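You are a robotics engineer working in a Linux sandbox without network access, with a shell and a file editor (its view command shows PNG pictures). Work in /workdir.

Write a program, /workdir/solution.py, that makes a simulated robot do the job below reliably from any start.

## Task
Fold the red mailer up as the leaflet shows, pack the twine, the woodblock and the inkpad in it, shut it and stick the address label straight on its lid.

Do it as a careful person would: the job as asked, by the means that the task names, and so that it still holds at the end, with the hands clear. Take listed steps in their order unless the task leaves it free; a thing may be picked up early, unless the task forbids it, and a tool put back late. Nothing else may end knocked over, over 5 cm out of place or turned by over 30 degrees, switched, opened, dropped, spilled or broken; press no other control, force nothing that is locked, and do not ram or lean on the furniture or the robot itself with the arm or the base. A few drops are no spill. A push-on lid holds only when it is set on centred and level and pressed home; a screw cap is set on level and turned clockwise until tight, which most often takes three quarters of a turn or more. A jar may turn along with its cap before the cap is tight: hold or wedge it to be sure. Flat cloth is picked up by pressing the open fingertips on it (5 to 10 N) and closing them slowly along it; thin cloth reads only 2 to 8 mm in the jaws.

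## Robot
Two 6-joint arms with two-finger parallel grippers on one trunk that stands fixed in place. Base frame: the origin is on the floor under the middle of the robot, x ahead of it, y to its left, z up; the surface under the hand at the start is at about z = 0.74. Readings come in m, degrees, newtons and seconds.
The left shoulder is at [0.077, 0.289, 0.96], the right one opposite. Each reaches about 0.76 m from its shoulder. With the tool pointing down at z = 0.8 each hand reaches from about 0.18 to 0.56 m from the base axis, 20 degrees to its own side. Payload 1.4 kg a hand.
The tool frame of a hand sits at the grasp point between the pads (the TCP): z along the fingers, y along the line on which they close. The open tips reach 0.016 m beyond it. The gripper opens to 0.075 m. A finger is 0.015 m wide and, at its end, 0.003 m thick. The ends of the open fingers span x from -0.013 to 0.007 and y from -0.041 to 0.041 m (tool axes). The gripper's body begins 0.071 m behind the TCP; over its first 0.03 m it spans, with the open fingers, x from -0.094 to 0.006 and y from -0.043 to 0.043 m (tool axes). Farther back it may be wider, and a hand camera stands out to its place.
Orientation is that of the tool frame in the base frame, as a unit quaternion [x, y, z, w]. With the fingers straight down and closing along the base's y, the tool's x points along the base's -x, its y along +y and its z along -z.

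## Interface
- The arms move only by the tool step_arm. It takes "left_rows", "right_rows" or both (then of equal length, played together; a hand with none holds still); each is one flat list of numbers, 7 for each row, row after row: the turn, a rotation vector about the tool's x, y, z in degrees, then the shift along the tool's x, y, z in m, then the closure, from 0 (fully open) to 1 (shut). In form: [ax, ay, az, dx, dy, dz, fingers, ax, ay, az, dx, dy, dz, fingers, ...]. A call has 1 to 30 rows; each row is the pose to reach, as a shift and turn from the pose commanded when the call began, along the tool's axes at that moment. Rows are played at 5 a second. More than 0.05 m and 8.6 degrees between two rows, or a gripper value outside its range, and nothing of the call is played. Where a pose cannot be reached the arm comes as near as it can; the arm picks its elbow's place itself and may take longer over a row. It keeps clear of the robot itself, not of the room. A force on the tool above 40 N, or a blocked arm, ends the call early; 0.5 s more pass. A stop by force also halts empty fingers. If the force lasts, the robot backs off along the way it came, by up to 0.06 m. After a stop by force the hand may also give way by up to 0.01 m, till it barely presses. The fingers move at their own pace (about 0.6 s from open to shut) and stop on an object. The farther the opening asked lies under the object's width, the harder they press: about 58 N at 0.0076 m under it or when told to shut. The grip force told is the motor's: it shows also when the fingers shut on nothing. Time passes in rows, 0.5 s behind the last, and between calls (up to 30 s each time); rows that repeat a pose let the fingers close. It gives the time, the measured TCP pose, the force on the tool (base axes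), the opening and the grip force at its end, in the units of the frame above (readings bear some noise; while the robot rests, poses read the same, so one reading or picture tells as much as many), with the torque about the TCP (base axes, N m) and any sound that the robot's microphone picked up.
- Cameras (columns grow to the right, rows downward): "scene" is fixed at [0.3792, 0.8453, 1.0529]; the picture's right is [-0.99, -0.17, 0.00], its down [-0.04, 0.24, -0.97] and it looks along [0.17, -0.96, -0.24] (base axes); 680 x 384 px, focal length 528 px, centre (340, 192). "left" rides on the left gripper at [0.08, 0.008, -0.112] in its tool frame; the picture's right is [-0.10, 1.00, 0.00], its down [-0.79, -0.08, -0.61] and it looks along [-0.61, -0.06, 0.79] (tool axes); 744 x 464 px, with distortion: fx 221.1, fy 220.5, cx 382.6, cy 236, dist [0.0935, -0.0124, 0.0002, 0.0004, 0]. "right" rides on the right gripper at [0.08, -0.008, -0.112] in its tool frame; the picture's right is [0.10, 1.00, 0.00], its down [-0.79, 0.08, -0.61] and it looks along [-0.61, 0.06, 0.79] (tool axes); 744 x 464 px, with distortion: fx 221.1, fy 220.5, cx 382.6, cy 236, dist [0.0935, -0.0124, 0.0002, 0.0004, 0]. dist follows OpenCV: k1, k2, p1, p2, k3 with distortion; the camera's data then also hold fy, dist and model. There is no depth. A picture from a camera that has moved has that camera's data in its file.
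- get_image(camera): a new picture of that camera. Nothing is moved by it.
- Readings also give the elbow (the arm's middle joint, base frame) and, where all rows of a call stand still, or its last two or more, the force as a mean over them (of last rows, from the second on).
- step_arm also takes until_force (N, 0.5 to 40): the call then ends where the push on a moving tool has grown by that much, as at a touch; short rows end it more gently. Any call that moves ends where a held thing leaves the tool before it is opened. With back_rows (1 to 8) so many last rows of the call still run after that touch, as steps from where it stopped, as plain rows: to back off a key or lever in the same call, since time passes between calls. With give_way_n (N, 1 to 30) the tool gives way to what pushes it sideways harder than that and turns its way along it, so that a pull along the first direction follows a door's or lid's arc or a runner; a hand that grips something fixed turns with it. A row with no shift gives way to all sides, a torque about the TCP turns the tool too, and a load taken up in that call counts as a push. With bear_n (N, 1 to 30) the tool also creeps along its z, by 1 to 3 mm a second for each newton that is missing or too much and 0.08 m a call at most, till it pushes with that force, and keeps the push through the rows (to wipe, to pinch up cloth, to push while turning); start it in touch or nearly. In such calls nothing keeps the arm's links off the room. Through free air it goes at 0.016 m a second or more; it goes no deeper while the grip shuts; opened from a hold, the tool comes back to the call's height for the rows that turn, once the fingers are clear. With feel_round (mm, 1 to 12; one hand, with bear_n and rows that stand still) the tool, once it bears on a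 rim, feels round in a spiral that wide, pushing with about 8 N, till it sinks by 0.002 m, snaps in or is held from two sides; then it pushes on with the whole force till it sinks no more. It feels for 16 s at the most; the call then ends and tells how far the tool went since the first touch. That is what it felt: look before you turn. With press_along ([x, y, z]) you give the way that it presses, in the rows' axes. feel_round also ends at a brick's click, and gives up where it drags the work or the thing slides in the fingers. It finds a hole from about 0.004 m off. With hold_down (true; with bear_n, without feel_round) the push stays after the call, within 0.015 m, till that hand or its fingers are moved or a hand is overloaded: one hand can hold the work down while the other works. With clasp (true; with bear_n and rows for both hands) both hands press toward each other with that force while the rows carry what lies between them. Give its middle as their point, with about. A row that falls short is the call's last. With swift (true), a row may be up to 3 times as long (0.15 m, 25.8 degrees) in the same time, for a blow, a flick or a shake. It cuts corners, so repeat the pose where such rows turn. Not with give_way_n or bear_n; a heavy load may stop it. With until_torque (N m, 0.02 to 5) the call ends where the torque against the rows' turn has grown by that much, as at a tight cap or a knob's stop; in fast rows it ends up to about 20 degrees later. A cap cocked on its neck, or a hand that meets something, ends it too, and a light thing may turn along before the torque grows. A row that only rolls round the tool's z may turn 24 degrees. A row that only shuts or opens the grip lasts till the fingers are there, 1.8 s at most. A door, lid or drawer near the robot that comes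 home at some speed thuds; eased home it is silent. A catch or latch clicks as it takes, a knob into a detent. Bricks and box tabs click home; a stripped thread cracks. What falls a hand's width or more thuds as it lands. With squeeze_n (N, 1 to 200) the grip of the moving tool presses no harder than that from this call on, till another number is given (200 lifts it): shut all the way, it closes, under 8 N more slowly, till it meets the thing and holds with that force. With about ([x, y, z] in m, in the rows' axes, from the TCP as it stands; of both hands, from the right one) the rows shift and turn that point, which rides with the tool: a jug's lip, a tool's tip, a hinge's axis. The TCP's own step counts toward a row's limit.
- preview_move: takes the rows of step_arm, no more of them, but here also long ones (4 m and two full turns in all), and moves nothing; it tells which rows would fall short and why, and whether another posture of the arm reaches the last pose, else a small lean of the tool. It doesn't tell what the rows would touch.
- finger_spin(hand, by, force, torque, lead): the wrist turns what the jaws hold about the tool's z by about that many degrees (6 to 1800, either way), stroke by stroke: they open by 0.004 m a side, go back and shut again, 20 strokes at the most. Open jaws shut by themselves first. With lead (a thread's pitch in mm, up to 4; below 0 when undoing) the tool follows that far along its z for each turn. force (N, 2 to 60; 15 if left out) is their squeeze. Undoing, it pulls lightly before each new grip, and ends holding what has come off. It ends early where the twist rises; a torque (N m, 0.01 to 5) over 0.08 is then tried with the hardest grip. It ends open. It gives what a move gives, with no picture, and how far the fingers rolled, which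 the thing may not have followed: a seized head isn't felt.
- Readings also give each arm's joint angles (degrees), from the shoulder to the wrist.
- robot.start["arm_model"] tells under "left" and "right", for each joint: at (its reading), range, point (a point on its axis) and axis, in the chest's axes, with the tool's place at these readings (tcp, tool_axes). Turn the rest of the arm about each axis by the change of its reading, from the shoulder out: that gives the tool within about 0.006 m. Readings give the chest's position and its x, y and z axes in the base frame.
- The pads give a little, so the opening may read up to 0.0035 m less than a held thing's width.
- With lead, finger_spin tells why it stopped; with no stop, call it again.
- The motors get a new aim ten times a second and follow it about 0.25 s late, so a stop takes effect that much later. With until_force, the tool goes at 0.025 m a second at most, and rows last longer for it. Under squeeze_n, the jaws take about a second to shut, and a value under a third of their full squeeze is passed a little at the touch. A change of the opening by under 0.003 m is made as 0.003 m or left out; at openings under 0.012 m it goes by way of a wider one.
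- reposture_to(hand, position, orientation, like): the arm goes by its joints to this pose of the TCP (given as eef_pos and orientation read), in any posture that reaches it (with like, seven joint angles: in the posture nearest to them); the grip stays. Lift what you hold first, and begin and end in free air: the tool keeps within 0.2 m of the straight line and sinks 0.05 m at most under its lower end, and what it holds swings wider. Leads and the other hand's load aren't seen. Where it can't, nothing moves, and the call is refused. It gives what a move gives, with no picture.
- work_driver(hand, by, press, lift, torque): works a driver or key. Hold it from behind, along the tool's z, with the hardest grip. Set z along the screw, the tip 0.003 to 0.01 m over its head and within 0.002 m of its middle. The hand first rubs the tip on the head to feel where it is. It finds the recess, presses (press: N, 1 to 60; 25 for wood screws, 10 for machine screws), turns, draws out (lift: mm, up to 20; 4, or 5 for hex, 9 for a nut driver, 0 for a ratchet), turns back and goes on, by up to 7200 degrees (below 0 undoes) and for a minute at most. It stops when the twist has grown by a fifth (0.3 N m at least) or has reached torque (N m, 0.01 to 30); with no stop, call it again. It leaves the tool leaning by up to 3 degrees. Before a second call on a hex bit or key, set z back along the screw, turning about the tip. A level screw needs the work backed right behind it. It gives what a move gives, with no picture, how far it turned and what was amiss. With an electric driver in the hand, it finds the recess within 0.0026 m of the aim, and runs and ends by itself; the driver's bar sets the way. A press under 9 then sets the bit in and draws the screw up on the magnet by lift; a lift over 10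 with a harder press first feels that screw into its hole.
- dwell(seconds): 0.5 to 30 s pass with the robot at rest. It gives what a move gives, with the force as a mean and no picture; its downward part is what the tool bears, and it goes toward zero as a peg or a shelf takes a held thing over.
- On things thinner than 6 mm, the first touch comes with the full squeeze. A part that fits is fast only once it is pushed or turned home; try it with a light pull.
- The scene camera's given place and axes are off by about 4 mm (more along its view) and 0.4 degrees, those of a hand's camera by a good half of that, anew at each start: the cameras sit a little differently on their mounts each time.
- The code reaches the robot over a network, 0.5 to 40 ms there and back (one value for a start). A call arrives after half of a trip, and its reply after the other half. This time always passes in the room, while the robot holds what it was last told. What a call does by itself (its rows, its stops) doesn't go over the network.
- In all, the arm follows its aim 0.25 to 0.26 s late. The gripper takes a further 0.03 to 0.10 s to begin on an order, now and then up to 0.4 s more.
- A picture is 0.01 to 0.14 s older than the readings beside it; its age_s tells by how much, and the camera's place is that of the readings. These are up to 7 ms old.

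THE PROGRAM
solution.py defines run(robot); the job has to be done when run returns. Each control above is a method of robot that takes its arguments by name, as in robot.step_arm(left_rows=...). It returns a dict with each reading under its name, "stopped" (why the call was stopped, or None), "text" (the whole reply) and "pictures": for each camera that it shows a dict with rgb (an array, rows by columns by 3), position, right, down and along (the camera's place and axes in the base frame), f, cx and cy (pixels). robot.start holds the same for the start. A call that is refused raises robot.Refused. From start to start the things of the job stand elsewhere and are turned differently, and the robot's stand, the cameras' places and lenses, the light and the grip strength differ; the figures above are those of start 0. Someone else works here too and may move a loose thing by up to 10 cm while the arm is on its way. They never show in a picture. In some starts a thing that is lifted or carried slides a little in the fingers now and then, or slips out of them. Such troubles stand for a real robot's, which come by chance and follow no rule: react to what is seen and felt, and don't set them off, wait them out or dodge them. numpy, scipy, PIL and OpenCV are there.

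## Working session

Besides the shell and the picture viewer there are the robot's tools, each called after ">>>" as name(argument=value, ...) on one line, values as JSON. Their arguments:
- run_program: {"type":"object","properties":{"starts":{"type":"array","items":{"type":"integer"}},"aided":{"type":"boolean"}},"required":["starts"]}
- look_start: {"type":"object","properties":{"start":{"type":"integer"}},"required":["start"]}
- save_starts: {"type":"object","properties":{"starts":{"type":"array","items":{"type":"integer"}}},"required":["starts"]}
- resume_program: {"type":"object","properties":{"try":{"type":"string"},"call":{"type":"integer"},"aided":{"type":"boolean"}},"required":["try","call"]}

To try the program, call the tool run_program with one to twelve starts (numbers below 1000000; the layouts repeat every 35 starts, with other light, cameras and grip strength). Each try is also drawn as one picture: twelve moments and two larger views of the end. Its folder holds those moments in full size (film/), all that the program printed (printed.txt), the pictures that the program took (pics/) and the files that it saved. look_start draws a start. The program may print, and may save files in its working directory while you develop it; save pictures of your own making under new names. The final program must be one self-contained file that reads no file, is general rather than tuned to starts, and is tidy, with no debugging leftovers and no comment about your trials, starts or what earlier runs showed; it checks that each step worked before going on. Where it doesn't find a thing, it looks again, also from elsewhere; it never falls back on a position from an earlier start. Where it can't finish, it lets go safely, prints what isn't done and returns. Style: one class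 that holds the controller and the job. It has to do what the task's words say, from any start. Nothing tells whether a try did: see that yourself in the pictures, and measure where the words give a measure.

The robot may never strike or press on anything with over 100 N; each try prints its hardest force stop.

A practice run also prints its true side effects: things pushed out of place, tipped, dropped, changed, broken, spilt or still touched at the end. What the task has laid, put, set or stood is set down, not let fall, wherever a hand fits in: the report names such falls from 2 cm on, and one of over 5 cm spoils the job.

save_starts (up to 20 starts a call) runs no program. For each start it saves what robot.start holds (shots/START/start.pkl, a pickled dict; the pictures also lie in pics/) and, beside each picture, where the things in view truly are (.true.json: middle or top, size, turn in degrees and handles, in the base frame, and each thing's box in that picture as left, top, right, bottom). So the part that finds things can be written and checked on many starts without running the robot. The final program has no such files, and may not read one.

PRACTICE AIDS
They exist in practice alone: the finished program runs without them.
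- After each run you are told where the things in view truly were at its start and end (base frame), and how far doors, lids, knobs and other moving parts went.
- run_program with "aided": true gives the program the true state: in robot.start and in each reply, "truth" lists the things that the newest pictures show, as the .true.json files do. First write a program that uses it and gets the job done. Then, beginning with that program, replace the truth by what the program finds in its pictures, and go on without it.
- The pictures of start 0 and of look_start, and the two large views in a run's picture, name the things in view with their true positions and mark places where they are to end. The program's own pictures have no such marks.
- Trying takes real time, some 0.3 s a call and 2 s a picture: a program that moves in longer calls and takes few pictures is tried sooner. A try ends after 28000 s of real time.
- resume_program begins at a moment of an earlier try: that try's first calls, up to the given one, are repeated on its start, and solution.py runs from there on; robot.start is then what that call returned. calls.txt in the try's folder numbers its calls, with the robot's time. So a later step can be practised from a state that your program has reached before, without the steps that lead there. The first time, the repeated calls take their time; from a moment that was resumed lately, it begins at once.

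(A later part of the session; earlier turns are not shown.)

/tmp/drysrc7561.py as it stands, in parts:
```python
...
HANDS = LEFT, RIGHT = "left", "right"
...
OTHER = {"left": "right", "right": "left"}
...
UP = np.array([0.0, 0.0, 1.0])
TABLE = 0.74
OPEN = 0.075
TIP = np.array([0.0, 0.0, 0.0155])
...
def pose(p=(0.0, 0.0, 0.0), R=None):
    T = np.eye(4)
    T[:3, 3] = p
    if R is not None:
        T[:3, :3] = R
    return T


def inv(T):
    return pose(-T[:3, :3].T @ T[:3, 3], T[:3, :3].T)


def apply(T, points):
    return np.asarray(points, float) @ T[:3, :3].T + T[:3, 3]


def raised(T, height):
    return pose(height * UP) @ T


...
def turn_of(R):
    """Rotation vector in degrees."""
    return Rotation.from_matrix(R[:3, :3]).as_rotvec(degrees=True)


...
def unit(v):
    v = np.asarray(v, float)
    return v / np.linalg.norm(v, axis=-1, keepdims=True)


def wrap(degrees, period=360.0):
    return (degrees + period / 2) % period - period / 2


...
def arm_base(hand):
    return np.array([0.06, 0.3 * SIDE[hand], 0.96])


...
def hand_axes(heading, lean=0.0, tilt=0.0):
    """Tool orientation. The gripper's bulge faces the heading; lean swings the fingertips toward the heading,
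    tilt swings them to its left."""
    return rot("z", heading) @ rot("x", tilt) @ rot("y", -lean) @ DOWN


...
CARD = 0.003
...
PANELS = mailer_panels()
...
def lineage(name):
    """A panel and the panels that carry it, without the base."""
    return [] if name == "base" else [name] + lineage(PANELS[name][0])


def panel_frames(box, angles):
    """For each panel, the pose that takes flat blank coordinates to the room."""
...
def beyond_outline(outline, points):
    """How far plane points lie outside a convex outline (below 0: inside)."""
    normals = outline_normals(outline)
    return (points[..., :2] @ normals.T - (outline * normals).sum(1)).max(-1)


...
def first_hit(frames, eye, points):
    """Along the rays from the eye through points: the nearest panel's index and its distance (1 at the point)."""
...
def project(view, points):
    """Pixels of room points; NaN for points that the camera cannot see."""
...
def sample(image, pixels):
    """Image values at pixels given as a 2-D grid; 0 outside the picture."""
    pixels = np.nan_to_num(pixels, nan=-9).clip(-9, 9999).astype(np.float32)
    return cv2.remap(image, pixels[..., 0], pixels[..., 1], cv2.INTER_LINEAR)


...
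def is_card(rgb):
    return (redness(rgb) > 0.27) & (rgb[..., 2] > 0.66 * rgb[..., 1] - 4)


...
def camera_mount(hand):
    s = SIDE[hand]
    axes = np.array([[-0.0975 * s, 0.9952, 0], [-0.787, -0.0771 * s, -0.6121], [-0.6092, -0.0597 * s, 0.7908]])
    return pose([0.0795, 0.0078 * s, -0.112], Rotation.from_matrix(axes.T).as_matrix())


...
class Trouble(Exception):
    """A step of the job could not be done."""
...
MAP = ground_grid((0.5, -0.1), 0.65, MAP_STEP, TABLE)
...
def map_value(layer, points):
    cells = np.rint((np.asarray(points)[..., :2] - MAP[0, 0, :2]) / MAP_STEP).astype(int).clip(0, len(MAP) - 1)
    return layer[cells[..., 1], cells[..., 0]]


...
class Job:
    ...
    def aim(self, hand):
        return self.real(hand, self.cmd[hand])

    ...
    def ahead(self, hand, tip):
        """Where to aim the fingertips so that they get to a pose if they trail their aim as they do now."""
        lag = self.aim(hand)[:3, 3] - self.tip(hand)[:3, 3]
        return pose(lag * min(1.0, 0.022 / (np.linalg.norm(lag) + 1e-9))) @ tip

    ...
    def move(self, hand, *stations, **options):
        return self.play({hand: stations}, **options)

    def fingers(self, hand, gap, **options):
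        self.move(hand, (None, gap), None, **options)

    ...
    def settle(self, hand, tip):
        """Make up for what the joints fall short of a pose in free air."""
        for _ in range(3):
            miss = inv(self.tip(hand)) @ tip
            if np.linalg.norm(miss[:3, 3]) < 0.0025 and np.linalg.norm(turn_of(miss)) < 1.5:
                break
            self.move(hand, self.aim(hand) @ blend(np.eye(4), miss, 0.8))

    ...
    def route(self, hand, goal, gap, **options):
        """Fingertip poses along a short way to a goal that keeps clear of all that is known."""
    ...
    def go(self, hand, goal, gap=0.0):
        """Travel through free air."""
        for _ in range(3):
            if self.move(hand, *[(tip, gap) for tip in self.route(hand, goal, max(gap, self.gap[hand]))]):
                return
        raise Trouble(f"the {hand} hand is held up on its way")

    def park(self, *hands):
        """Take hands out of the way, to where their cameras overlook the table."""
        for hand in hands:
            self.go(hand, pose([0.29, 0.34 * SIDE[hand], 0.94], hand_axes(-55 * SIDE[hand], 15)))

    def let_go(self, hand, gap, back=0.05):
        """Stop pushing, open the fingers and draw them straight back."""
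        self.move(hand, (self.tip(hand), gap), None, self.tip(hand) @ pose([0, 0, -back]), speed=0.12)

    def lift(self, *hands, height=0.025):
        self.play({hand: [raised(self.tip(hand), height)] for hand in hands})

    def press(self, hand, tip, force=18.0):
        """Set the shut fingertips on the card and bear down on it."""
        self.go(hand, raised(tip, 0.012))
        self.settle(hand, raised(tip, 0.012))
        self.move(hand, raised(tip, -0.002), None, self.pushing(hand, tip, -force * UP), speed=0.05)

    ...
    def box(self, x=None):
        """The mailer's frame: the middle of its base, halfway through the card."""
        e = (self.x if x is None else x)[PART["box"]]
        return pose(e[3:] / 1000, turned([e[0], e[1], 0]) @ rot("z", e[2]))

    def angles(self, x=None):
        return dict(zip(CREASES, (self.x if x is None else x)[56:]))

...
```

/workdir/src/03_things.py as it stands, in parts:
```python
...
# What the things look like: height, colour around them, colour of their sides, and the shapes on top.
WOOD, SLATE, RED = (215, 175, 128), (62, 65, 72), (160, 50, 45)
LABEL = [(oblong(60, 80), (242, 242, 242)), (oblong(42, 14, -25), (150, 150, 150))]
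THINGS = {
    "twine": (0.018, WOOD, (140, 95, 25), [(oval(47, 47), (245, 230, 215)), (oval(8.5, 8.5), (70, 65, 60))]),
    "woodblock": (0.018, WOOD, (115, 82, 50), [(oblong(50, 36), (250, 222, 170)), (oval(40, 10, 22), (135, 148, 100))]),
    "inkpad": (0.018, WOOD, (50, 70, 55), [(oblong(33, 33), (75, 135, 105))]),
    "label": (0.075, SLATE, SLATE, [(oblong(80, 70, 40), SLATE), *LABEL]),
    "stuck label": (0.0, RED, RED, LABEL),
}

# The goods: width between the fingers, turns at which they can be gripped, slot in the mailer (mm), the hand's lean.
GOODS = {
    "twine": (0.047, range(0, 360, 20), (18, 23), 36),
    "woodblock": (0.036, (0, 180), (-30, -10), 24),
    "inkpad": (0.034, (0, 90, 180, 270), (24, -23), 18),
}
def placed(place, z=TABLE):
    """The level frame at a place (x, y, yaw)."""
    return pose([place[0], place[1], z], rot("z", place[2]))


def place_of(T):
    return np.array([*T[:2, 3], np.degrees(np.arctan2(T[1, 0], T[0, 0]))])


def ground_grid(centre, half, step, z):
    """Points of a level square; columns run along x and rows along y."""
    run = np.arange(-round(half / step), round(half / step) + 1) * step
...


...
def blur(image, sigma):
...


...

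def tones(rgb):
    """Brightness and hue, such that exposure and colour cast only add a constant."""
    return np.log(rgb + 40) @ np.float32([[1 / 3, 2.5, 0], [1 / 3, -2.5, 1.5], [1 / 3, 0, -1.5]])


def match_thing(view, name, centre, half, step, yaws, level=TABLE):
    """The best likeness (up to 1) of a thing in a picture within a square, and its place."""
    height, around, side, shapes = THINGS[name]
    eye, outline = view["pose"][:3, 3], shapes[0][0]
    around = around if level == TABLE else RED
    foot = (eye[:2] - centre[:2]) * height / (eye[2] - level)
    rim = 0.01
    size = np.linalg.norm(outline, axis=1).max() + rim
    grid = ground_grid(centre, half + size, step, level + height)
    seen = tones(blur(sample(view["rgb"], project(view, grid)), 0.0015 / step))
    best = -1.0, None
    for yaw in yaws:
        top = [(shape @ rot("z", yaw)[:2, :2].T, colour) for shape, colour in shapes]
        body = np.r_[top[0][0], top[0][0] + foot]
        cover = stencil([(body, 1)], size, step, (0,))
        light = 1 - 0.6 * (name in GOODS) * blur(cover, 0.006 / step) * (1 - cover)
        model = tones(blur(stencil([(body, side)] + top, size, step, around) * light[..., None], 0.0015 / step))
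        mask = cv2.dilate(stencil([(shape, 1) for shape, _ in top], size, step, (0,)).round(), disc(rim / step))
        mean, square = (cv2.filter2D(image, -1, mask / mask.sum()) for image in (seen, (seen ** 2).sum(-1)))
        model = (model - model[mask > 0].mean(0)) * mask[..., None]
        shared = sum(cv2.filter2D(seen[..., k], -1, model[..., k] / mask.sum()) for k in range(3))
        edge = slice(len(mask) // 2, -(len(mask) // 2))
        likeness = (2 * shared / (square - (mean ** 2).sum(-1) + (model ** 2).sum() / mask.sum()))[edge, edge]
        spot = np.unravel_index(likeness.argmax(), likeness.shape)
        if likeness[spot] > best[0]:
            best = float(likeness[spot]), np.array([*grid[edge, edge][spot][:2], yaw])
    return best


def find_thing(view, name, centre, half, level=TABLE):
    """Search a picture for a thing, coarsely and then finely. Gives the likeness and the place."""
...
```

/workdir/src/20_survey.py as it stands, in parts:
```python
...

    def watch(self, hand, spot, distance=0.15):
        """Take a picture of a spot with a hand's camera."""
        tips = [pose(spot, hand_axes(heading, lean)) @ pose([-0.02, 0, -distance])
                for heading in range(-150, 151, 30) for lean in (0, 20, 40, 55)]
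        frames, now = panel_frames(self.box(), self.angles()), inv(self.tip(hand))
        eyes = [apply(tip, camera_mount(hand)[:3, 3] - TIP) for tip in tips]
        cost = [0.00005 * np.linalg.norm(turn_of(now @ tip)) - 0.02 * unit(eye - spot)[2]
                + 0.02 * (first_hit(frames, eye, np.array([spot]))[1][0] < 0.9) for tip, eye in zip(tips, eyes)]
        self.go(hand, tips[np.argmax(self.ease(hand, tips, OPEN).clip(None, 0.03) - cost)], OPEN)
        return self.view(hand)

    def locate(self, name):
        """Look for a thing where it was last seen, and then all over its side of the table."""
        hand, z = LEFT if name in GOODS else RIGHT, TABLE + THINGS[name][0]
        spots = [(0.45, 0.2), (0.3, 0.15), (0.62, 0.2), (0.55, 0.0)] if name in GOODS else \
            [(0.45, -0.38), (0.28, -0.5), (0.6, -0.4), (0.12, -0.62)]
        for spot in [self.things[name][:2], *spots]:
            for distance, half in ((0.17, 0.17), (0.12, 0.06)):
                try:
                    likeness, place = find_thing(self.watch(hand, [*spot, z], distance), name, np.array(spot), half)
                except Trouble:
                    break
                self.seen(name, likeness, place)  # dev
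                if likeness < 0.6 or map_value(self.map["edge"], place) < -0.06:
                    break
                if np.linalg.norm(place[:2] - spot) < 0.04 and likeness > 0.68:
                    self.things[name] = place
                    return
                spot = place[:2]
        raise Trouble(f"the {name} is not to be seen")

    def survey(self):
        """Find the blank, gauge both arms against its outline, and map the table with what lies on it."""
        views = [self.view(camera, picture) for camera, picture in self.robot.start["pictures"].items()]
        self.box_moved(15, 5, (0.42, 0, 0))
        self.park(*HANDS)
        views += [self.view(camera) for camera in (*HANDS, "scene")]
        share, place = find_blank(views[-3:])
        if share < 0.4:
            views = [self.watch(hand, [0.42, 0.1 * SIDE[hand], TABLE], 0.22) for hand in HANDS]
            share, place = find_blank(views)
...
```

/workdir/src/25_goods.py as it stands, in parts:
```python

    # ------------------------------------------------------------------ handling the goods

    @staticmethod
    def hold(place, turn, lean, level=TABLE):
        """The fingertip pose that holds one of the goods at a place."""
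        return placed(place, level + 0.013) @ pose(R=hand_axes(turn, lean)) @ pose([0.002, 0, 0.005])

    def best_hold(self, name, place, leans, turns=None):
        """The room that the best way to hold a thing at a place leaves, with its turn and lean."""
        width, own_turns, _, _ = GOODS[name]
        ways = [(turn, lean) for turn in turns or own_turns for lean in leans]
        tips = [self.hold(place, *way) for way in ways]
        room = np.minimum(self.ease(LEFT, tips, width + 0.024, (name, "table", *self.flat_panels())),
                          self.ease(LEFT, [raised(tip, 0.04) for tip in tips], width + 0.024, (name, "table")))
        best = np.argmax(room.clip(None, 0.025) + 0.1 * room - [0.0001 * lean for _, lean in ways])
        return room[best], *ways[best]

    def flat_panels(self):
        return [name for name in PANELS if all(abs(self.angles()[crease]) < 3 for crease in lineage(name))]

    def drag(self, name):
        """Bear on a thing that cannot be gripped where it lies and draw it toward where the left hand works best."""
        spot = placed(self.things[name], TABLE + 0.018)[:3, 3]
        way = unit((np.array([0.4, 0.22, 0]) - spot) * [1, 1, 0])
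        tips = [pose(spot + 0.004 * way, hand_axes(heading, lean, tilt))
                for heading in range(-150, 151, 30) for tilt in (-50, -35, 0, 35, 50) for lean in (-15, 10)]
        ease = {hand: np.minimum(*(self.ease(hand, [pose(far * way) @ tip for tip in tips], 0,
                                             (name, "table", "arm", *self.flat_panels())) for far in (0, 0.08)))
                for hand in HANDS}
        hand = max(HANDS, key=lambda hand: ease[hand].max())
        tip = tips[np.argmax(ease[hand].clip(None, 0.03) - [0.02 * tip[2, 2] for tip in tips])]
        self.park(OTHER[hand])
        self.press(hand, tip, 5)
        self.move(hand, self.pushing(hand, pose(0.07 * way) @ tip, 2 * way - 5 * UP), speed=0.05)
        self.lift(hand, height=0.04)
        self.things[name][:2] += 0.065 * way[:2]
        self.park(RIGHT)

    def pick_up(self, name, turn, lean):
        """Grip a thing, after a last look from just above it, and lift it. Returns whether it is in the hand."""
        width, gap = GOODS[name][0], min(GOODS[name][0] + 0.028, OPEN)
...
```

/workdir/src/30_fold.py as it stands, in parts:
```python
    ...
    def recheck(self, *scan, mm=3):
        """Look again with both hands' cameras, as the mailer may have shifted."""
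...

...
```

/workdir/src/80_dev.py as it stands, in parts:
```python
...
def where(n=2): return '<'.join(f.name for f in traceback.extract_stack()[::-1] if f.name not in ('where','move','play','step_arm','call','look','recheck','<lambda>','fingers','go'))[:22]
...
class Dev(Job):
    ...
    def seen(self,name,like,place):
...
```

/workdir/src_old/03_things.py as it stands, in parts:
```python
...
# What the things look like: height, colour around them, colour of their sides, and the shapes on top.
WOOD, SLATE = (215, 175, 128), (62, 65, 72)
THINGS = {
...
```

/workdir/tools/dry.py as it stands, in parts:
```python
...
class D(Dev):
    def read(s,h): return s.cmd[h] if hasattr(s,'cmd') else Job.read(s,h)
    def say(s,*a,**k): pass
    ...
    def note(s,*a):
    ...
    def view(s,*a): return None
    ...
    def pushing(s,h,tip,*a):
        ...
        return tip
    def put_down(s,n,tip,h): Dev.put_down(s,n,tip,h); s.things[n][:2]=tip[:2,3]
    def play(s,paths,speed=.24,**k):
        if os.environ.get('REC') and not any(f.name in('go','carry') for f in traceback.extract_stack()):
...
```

```bash
cd /workdir && python3 - <<'EOF'
p='/workdir/src/03_things.py'; s=open(p).read()
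s=s.replace('''    around = around if level == TABLE else RED
''','')
s=s.replace('''    seen = tones(blur(sample(view["rgb"], project(view, grid)), 0.0015 / step))
''','''    seen = tones(blur(card_to_wood(sample(view["rgb"], project(view, grid))), 0.0015 / step))
''')
s=s.replace('''def tones(rgb):''','''def card_to_wood(rgb):
    """A picture with the card in the table's colour, so that a thing looks the same on either."""
    return np.where(is_card(rgb)[..., None], (rgb[..., :1] * np.float32(WOOD) / 165).clip(0, 255), rgb)


def tones(rgb):''')
s=s.replace('WOOD, SLATE, RED = (215, 175, 128), (62, 65, 72), (160, 50, 45)','WOOD, SLATE = (215, 175, 128), (62, 65, 72)').replace('(0.0, RED, RED, LABEL)','(0.0, WOOD, WOOD, LABEL)')
s=s.replace("slot in the mailer (mm), the hand's lean.","slot in the mailer (mm).").replace("(18, 23), 36)","(19, 25))").replace("(-30, -10), 24)","(-30, -3))").replace("(24, -23), 18)","(23, -22))")
open(p,'w').write(s)

p='/workdir/src/20_survey.py'; s=open(p).read()
a=s.index('    def watch('); b=s.index('    def survey(')
s=s[:a]+'''    def watch(self, hand, spot, distance=0.15):
        """Take a picture of a spot with a hand's camera, from where the mailer does not hide it."""
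        tips = [pose(spot, hand_axes(heading, lean)) @ pose([-0.02, 0, -distance])
                for heading in range(-150, 151, 30) for lean in (-15, 0, 20, 40, 55)]
        frames, now = panel_frames(self.box(), self.angles()), inv(self.tip(hand))
        eyes = [apply(tip, camera_mount(hand)[:3, 3] - TIP) for tip in tips]
        patch = ground_grid(spot, 0.025, 0.025, spot[2])
        cost = [0.00004 * np.linalg.norm(turn_of(now @ tip)) - 0.02 * unit(eye - spot)[2]
                + 0.05 * (first_hit(frames, eye, patch)[1] < 0.9).mean() for tip, eye in zip(tips, eyes)]
        self.go(hand, tips[np.argmax(self.ease(hand, tips, OPEN).clip(None, 0.02) * 3 - cost)], OPEN)
        return self.view(hand)

    def flat_panels(self):
        return [name for name in PANELS if all(abs(self.angles()[crease]) < 3 for crease in lineage(name))]

    def level(self, place):
        """The height of what a thing at a place lies on."""
        local = apply(inv(self.box()), [*place[:2], TABLE])
        return TABLE + CARD * any(beyond_outline(PANELS[name][3], local) < 0 for name in self.flat_panels())

    def spot(self, view, name, centre, half):
        """A thing's likeness and place in a picture. The likeness is 0 off the table, or if another thing fits better."""
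        likeness, place = find_thing(view, name, np.array(centre), half, self.level(centre))
        self.seen(name, likeness, place)  # dev
        rivals = [find_thing(view, other, place, 0.012)[0] for other in GOODS if other != name]
        return likeness * (map_value(self.map["edge"], place) > -0.06 and likeness > max(rivals)), place

    def locate(self, name):
        """Look for a thing where it was last seen, and then all over its side of the table."""
        hand, z = LEFT if name in GOODS else RIGHT, TABLE + THINGS[name][0]
        spots = [(0.45, -0.38), (0.28, -0.5), (0.6, -0.4), (0.12, -0.62)]
        if name in GOODS:
            spots = [self.box()[:2, 3], (0.45, 0.2), (0.3, 0.15), (0.62, 0.2), (0.3, -0.05), (0.58, 0.0)]
        for spot in [self.things[name][:2], *spots]:
            for distance, half in ((0.16, 0.17), (0.12, 0.06)):
                try:
                    likeness, place = self.spot(self.watch(hand, [*spot, z], distance), name, spot, half)
                except Trouble:
                    break
                if likeness < 0.6:
                    break
                if np.linalg.norm(place[:2] - spot) < 0.04 and likeness > 0.72:
                    self.things[name] = place
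                    return
                spot = place[:2]
        raise Trouble(f"the {name} is not to be seen")

'''+s[b:]
open(p,'w').write(s)

open('/workdir/src/25_goods.py','w').write('''
    # ------------------------------------------------------------------ handling the goods

    def hold(self, place, turn, lean):
        """The fingertip pose that holds one of the goods at a place."""
        return placed(place, self.level(place) + 0.01) @ pose(R=hand_axes(turn, lean)) @ pose([0.002, 0, 0.005])

    def best_hold(self, name, place, lean, turns, spare):
        """The room that the best way to hold a thing at a place leaves, and its turn."""
        gap, tips = GOODS[name][0] + spare, [self.hold(place, turn, lean) for turn in turns]
        room = np.minimum(self.ease(LEFT, tips, gap, (name, "table", *self.flat_panels())),
                          self.ease(LEFT, [raised(tip, 0.04) for tip in tips], gap, (name, "table")))
        return room.max(), turns[room.argmax()]

    def best_transfer(self, name, goal, headings):
        """The room that the best way to take a thing to a place leaves, with its turn, lean and last heading."""
        ways = []
        for lean in (20, 14, 26, 6, 34):
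            first, turn = self.best_hold(name, self.things[name], lean, GOODS[name][1], self.spare(name))
            last, heading = self.best_hold(name, goal, lean, headings, 0.007)
            ways.append((min(first, 0.012) + min(last, 0.012), first, turn, lean, heading))
        return max(ways, key=lambda way: way[0])[1:]

    def in_mailer(self, name, half=(0.088, 0.057)):
        local = apply(inv(self.box()), placed(self.things[name])[:3, 3])
        return bool(self.seated) and (np.abs(local[:2]) < half).all()

    def spare(self, name):
        """How much wider than a thing the fingers open to pick it up."""
        return 0.012 if self.in_mailer(name) else 0.026

    def drag(self, name, toward):
        """Bear on a thing that cannot be gripped where it lies and draw it toward a spot."""
        spot = placed(self.things[name], self.level(self.things[name]) + 0.018)[:3, 3]
        way = np.array([*(toward[:2] - spot[:2]), 0])
        way, far = unit(way), min(np.linalg.norm(way), 0.07)
        tips = [pose(spot + 0.004 * way, hand_axes(heading, lean, tilt))
                for heading in range(-150, 151, 30) for tilt in (-50, -25, 0, 25, 50) for lean in (-15, 5, 20)]
        ease = {hand: np.minimum(*(self.ease(hand, [pose(part * far * way) @ tip for tip in tips], 0,
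                                             (*GOODS, "table", "arm", *self.flat_panels())) for part in (0, 1.1)))
                for hand in HANDS}
        hand = max(HANDS, key=lambda hand: ease[hand].max())
        tip = tips[np.argmax(ease[hand].clip(None, 0.03) - [0.02 * tip[2, 2] for tip in tips])]
        self.park(OTHER[hand])
        self.press(hand, tip, 5)
        self.move(hand, self.pushing(hand, pose(far * way) @ tip, 2 * way - 5 * UP), speed=0.05)
        self.lift(hand, height=0.05)
        self.things[name][:2] += far * way[:2]
        self.park(RIGHT)

    def pick_up(self, name, turn, lean):
        """Grip a thing, after a last look from just above it, and lift it. Returns whether it is in the hand."""
        width, turns, _ = GOODS[name]
        self.go(LEFT, raised(self.hold(self.things[name], turn, lean), 0.05), width + self.spare(name))
        if not self.in_mailer(name):
            likeness, place = self.spot(self.view(LEFT), name, self.things[name], 0.03)
            change = wrap(place[2] - self.things[name][2], turns[1]) * (name != "twine")
            if likeness < 0.62 or abs(change) > 25:
                return False
            self.things[name] = np.array([*place[:2], self.things[name][2] + change])
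        tip = self.hold(self.things[name], turn, lean)
        self.move(LEFT, raised(tip, 0.025), raised(tip, 0.004), speed=0.1)
        self.settle(LEFT, tip)
        self.fingers(LEFT, width - 0.011)
        self.say('gripped', hands=[LEFT])  # dev
        self.move(LEFT, raised(tip, 0.035), speed=0.1, carrying=True)
        self.say('lifted', hands=[LEFT])  # dev
        return self.holds(name)

    def holds(self, name):
        return abs(self.now["left_finger_gap"] - GOODS[name][0]) < 0.008 and self.now["left_grip_force"] > 8

    def put_down(self, name, tip):
        """Lower a thing to a pose and let go of it. Returns whether it was held all the way."""
        for height in (0.024, 0.008):
            if self.move(LEFT, self.ahead(LEFT, raised(tip, height)), speed=0.08, carrying=True) and height > 0.02:
                self.settle(LEFT, raised(tip, height))
        self.move(LEFT, self.ahead(LEFT, raised(tip, -0.002)), speed=0.04)
        held = self.holds(name)
        self.say('down', hands=[LEFT])  # dev
        self.move(LEFT, (None, GOODS[name][0] + 0.007), None, raised(self.aim(LEFT), 0.06), speed=0.12)
        return held

    def transfer(self, name, turn, lean, goal):
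        """Take a thing to a new place. goal: gives the fingertips' pose there from the present estimate."""
        height = 0.07 if self.seated and not self.in_mailer(name) else 0.035
        held = self.pick_up(name, turn, lean)
        if held:
            way = self.route(LEFT, raised(goal(), height), GOODS[name][0], but=[name], load=(-0.012, 0.028))
            held = self.move(LEFT, *way, speed=0.2, carrying=True) or self.holds(name)
        if held:
            if self.seated:
                self.recheck(mm=2)
            self.move(LEFT, raised(goal(), height), carrying=True)
            held = self.put_down(name, goal())
        else:
            self.say('lost', hands=[LEFT])  # dev
            self.let_go(LEFT, GOODS[name][0] + 0.012, 0.02)
        self.things[name][:2] = self.tip(LEFT)[:2, 3]
        return held

    def set_aside(self, name, room):
        """Move a thing to a handy spot. room: for each map cell, how far it is from where the thing must not be."""
        for other in GOODS:
            if other != name:
                room = np.minimum(room, np.linalg.norm(MAP[..., :2] - self.things[other][:2], axis=-1) - 0.035)
        reach = np.linalg.norm(MAP - arm_base(LEFT) * [1, 1, 0] - TABLE * UP, axis=-1)
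        room = np.min([room, self.map["edge"] + 0.02, self.map["low"] - 0.03, MAP[..., 0] - 0.19, 0.68 - reach,
                       MAP[..., 1] + 0.1], axis=0)
        for _ in range(7):
            self.locate(name)
            merit = room.clip(None, 0.052) - 0.03 * np.linalg.norm(MAP[..., :2] - self.things[name][:2], axis=-1)
            spot = MAP[np.unravel_index((merit - 0.15 * (np.abs(reach - 0.38) - 0.1).clip(0)).argmax(), merit.shape)]
            goal = (*spot[:2], 0)
            ease, turn, lean, heading = self.best_transfer(name, goal, range(-90, 91, 30))
            self.note('aside', name, spot[:2] * 1000, 'room %.3f ease %.3f' % (map_value(room, spot), ease), turn, lean, heading)  # dev
            if ease < 0.004:
                self.drag(name, np.array([0.4, 0.22]))
            elif self.transfer(name, turn, lean, lambda: self.hold(goal, heading, lean)):
                self.things[name][2] = heading - turn
                return
        raise Trouble(f"the {name} could not be moved")

    def pack(self, name):
        def slot():
            return place_of(self.box() @ pose(np.divide([*GOODS[name][2], 0], 1000)))

        self.park(RIGHT)
        set_down = False
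        for attempt in range(8):
            self.locate(name)
            self.recheck()
            ease, turn, lean, _ = self.best_transfer(name, slot(), [90])
            self.note('pack', name, 'ease %.3f' % ease, turn, lean)  # dev
            clear_of_flaps = self.in_mailer(name, np.array([0.072, 0.055]) - GOODS[name][0] / 2)
            if clear_of_flaps and (set_down or ease < 0 or attempt > 4):
                return
            set_down = False
            if ease > (0 if self.in_mailer(name) else 0.004):
                set_down = self.transfer(name, turn, lean, lambda: self.hold(slot(), 90, lean))
            elif self.in_mailer(name):
                self.drag(name, slot())
            else:
                beside = apply(inv(self.box()), MAP)
                self.set_aside(name, np.maximum(np.abs(beside[..., 0]) - 0.13, -beside[..., 1] - 0.1))
        raise Trouble(f"the {name} could not be packed")
''')
p='/workdir/tools/dry.py'; s=open(p).read()
s=s.replace("    def put_down(s,n,tip,h): Dev.put_down(s,n,tip,h); s.things[n][:2]=tip[:2,3]\n","")
open(p,'w').write(s)
EOF
cat src/50_shut.py
```

```text
    # ------------------------------------------------------------------ shutting

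    def at_wing(self, angle, radius, gap, lid, off=4, along=70):
        """Fingertips behind a wing of the lid that is folded by an angle, and their gap."""
        c, s = cos_sin(angle)
        tip = self.at([77 + radius * c + off * s, -radius * s + off * c + gap / 2, along], 0, -60, 0, lid)
        if self.mirror > 0:
            tip[:3, :3] = self.at([0, 0, 0], 180, 60)[:3, :3]
        return tip, gap / 1000

    def at_tuck(self, angle, radius, lid, off=4):
        c, s = cos_sin(angle)
        point = self.at([0, -radius * s + off * c, 110 + radius * c + off * s], frame=lid)[:3, 3]
        return pose(point, self.at([0, 0, 0], 180, 25, -20)[:3, :3])

    def fold_wings(self):
        """Fold the left wing flat and hold the lid by it, then lower the lid until the box keeps the right wing in."""
        self.mirror = 1
        self.park(LEFT)
        self.grip_lid(RIGHT)
        self.things = {"label": self.things["label"]}
        self.move(RIGHT, self.pushing(RIGHT, self.on_lid(88, 8), -4 * UP), None)
        self.expect("back", 88, 2)
        self.expect("lid", 8, 3)
        self.mirror = -1
        self.go(LEFT, *self.at_wing(0, 36, 0, self.lid(88, 8), 22))
        self.look(*HANDS, "scene")
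        lid = self.lid(self.angles()["back"], self.angles()["lid"])
        self.move(LEFT, *[self.at_wing(*station, lid) for station in
                          ((0, 36, 0), (30, 36, 20), (60, 36, 45), (90, 34, 54), (115, 31, 44), (140, 28, 30))], speed=0.08)
        pinch = self.at([55, 0, 74], 0, -60, 0, np.eye(4))
        self.move(LEFT, (lid @ pinch, 0.012), None, speed=0.05)
        self.fingers(LEFT, 0)
        self.say('pinch', hands=[LEFT])  # dev
        self.expect("left wing", 173, 3)
        self.mirror = 1
        self.let_go(RIGHT, 0.04, 0.09)
        self.move(LEFT, self.pushing(LEFT, lid @ pinch, -4 * UP))
        self.move(RIGHT, self.at_wing(0, 62, 0, lid, 24, 90), self.at_wing(0, 36, 0, lid, 20),
                  *[self.at_wing(angle, radius, 0, lid) for angle, radius in ((0, 36), (30, 36), (60, 34), (85, 30), (102, 28))],
                  speed=0.08)
        self.say('wing', hands=[RIGHT])  # dev
        lids = [self.lid(90, angle) for angle in (20, 32, 44, 55)]
        self.play({LEFT: [self.pushing(LEFT, lid @ pinch, -4 * UP) for lid in lids],
                   RIGHT: [self.at_wing(102, 28, 0, lid) for lid in lids]}, speed=0.06)
        self.say('lowered', hands=HANDS)  # dev
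        self.move(RIGHT, self.tip(RIGHT) @ pose([0, 0, -0.04]))
        self.expect("back", 90, 2)
        self.expect("lid", 54, 4)
        self.expect("right wing", 89, 2)
        self.go(RIGHT, self.at_tuck(0, 36, lids[-1], 22))
        self.recheck(("right wing", 40, 90), mm=4)

    def tuck_in(self):
        """Fold the tuck flap, lead it in behind the front wall and press the lid down."""
        lid = self.lid(self.angles()["back"], self.angles()["lid"])
        grip = inv(lid) @ self.tip(LEFT)
        self.note('grip', 1000 * grip[:3, 3], turn_of(inv(pose(R=hand_axes(180, -60))) @ grip))  # dev

        def held():
            return self.tip(LEFT) @ inv(grip)

        for part in (((0, 39), (25, 39), (50, 38)), ((75, 36), (98, 33), (114, 32))):
            pushes = [(angle, radius, lid[:3, :3] @ [0, *cos_sin(angle)]) for angle, radius in part]
            self.play({LEFT: [self.pushing(LEFT, self.pushing(LEFT, lid @ grip, -4 * UP), 4 * way,
                                           self.at_tuck(angle, 35, lid)[:3, 3]) for angle, _, way in pushes],
                       RIGHT: [self.pushing(RIGHT, self.at_tuck(angle, radius, held()), -6 * way)
                               for angle, radius, way in pushes]}, speed=0.06)
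        for _ in range(2):
            self.move(RIGHT, self.ahead(RIGHT, self.at_tuck(114, 32, held())))
        self.say('tuck', hands=HANDS)  # dev
        for angle in (9, 6, 5):
            lower = held() @ pose(R=rot("x", angle))
            self.play({LEFT: [lower @ inv(held()) @ self.aim(LEFT)],
                       RIGHT: [self.ahead(RIGHT, self.at_tuck(114, 32, lower))]}, speed=0.04)
            self.say('lower')  # dev
        self.move(RIGHT, *[pose(self.way([0, -0.025, z])) @ self.tip(RIGHT) for z in (0.015, 0.05)])
        self.expect("lid", 72, 3)
        self.expect("tuck", 100, 4)
        self.go(RIGHT, self.at([86, -10, 120], 180, 25))
        self.recheck(mm=6)
        wall = self.at([86, -10, 60], 180, 25)
        self.press(RIGHT, wall, 15)
        self.move(LEFT, (self.tip(LEFT), 0.012), None, self.tip(LEFT) @ pose([0, 0, -0.06]), speed=0.06)
        self.say('out')  # dev

        def on_top(angle, off=0):
            return pose(self.at([20, 2 + off, 92], frame=self.lid(90, angle))[:3, 3], wall[:3, :3])

        self.move(RIGHT, raised(wall, 0.09), on_top(55, 20))
        self.move(RIGHT, on_top(72), on_top(80), on_top(90), self.pushing(RIGHT, on_top(91), -4 * UP), speed=0.05)
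        self.wait(4)
        self.say('pressed', hands=[RIGHT])  # dev
        self.move(RIGHT, on_top(90, 60), speed=0.08)
        for crease, angle, spread in (("lid", 90, 3), ("tuck", 90, 1), ("left wing", 98, 1), ("front", 89, 1)):
            self.expect(crease, angle, spread)
        self.recheck(("lid", 45, 93))

    # ------------------------------------------------------------------ labelling

    def on_label(self, label, y, z, heading, lean, tilt):
        """Fingertips at a point of the label's middle line, pointing along it."""
        return self.at([0, y, z], heading, lean, tilt if heading == 0 else -tilt, label)

    def label_spot(self, box):
        return box @ pose([0.018, 0, 0.0585])

    def plan_label(self):
        """The hand's pose for taking the label, and a place of the mailer at which that grip can lay it on."""
        label, here = placed(self.things["label"], TABLE + 0.075), place_of(self.box())
        places = [here] + [np.array([x, 0.0, yaw]) for yaw in (-95, -80, -65, -50) for x in (0.44, 0.47)]
        best = -np.inf, None, None
        for heading in (0, 180):
            for lean in range(-60, 41, 10):
                tilts = (45, 38, 30, 22)
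                taking = np.min([self.ease(RIGHT, [self.on_label(label, y, z, heading, lean, tilt) for tilt in tilts],
                                           0.03, ("feeder", "arm")) for y, z in ((-32, -3), (-50, 5))], axis=0)
                laying = [min(0.002 * self.margin(RIGHT, tip), block_gap(arm_balls(RIGHT, tip, 0), *TRUNK).min())
                          for tip in (self.on_label(self.label_spot(placed(place)), -40, 6, heading, lean, 40)
                                      for place in places)]
                for tilt, room in zip(tilts, taking):
                    for place, other_room in zip(places, laying):
                        merit = (min(room, other_room, 0.024) - 0.0003 * (45 - tilt) - 0.00012 * abs(lean)
                                 - 0.006 * (place is not here) - 0.00002 * abs(place[2] - here[2]))
                        if merit > best[0]:
                            best = merit, (heading, lean, tilt), place
        self.note('label plan', best)  # dev
        return best[1:]

    def take_label(self, grip):
        """Pinch the label's free end and peel it off the feeder. Gives the label's frame at the pinch, in the hand."""
        lower = pose([0, 0.008 if grip[0] == 0 else -0.008, 0])
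        for _ in range(4):
            label = placed(self.things["label"], TABLE + 0.075)
            self.go(RIGHT, self.on_label(label, -56, 14, *grip), 0.03)
            likeness, place = find_thing(self.view(RIGHT), "label", self.things["label"], 0.03)
            self.seen("label", likeness, place)  # dev
            if likeness < 0.55 or abs(wrap(place[2] - self.things["label"][2])) > 10:
                self.locate("label")
                continue
            label = placed(place, TABLE + 0.075)
            self.move(RIGHT, self.on_label(label, -48, -2, *grip) @ lower, speed=0.06)
            self.settle(RIGHT, self.on_label(label, -48, -2, *grip) @ lower)
            self.move(RIGHT, pose(0.015 * label[:3, 1]) @ self.aim(RIGHT), speed=0.05)
            self.settle(RIGHT, self.on_label(label, -33, -2, *grip) @ lower)
            self.move(RIGHT, (raised(self.aim(RIGHT) @ inv(lower), 0.005), 0), None, None, None, speed=0.05)
            self.say('pinched', hands=[RIGHT])  # dev
            pinched = inv(label) @ self.tip(RIGHT)
            self.note('pinch', 1000 * pinched[:3, 3])  # dev
            self.move(RIGHT, *[self.on_label(label, y, z, *grip) for y, z in ((-22, 15), (-8, 35), (10, 60), (10, 105))],
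                      speed=0.04)
            if find_thing(self.view(RIGHT), "label", place, 0.012)[0] < 0.6:
                return pinched
        raise Trouble("the label would not come off its feeder")

    def stick_label(self):
        self.mirror = 1
        self.park(LEFT)
        self.locate("label")
        grip, place = self.plan_label()
        for _ in range(4):
            if abs(wrap(place_of(self.box())[2] - place[2])) > 5:
                self.slide([blend(self.box(), placed(place, TABLE + CARD / 2), t) for t in np.linspace(0.2, 1, 5)],
                           [(x, y, 60) for x in (-85, 85) for y in (-35, 0, 35)])
        self.park(LEFT)
        pinched = self.take_label(grip)

        def laying(y, z):
            return self.label_spot(self.box()) @ pose([pinched[0, 3], y / 1000, z / 1000],
                                                      rot("x", 42 - grip[2]) @ pinched[:3, :3])

        self.move(RIGHT, *self.route(RIGHT, laying(0, 102), 0, load=(0.04, 0.05)))
        self.recheck()
        self.move(RIGHT, laying(0, 72), speed=0.1)
        self.settle(RIGHT, laying(0, 72))
        trim = self.aim(RIGHT) @ inv(self.tip(RIGHT))
        self.move(RIGHT, *[trim @ laying(y, z) for y, z in ((-2, 52), (-12, 36), (-20, 20), (-24, 9))], None, speed=0.04)
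        self.say('laid', hands=[RIGHT])  # dev
        lower = pose([0, 0.008 if grip[0] == 0 else -0.008, 0])
        self.move(RIGHT, (trim @ laying(-24, 8) @ lower, 0.016), None, None, trim @ laying(-54, 8) @ lower,
                  laying(-58, 50), speed=0.05)
        self.recheck()
        for _ in range(2):
            likeness, place = find_thing(self.watch(LEFT, self.label_spot(self.box())[:3, 3], 0.1), "stuck label",
                                         self.box()[:3, 3], 0.06, TABLE + 0.06)
            self.seen("label", likeness, place)  # dev
            self.park(LEFT)
            if likeness > 0.6:
                break
        else:
            raise Trouble("the label is not on the lid")
        stuck = placed(place, TABLE + 0.0595)
        turn = self.at([0, 0, 0], 180, 10)[:3, :3]
        dabs = [pose(apply(stuck, [x, y, 0]), turn) for y in (0, 0.027, -0.027) for x in (0, 0.018, -0.018)]
        self.go(RIGHT, raised(dabs[0], 0.015))
        self.move(RIGHT, *[tip for dab in dabs for tip in
                           (raised(dab, 0.012), self.pushing(RIGHT, dab, -4 * UP), None, None, raised(dab, 0.012))])
        self.say('dabbed')  # dev
        self.lift(RIGHT)
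        if abs(wrap(place[2] - place_of(self.box())[2], 180)) > 8:
            raise Trouble("the label is stuck on askew")
```

```bash
cd /workdir && wc -l src/*.py && cat build.py && ls runs | tail -8 && cat tools/from.sh
```

```text
   163 src/00_head.py
   157 src/01_model.py
    31 src/02_state.py
   177 src/03_things.py
    45 src/04_table.py
    47 src/05_plan.py
   368 src/10_core.py
    91 src/20_survey.py
   146 src/25_goods.py
   133 src/27_site.py
   339 src/30_fold.py
   202 src/50_shut.py
    34 src/70_work.py
    90 src/80_dev.py
     3 src/90_main.py
  2026 total
#!/usr/bin/env python3
"""build.py exp/x.py [checkpoint.pkl ...]  -> dev solution.py ;  build.py final -> final solution.py"""
import sys,glob,pickle,base64,os,zlib
final=sys.argv[1]=='final'
fs=[f for f in sorted(glob.glob('/workdir/src/*.py')) if not os.path.basename(f).startswith('8' if final else '9')]
s=''.join(open(f).read() for f in fs)
if final: s=''.join(l for l in s.splitlines(True) if not l.rstrip().endswith('# dev'))
else:
    cks=[pickle.load(open(f,'rb')) for f in sys.argv[2:]]
    s+='\nSAVED=%r\n'%base64.b64encode(zlib.compress(pickle.dumps(cks)))+open(sys.argv[1]).read()
    for f,(t,_) in zip(sys.argv[2:],cks):
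        L=[l.split() for l in open(os.path.dirname(f)+'/calls.txt')]
        print('resume',os.path.dirname(f),[l[0] for l in L if len(l)>3 and l[3]=='dwell' and abs(float(l[1])-t)<.16])
compile(s,'s','exec'); open('/workdir/solution.py','w').write(s)
051_start25
052_start18
052_start25
052_start3
053_start18
053_start25
053_start3
054_start18
#!/bin/bash
# from.sh stage [run glob] : logs from a stage on
cd /workdir; N=${2:-$(ls -d runs/* | sort | tail -1 | cut -c6-8)*}
for R in runs/$N; do echo "## $R"; if grep -q "===== $1 " $R/log.txt; then sed -n "/===== $1 /,\$p" $R/log.txt; else tail -n 14 $R/log.txt; fi | sed 's/  */ /g; s/\[ /[/g; s/<[a-z_<]*//' | cut -c1-260; done
```

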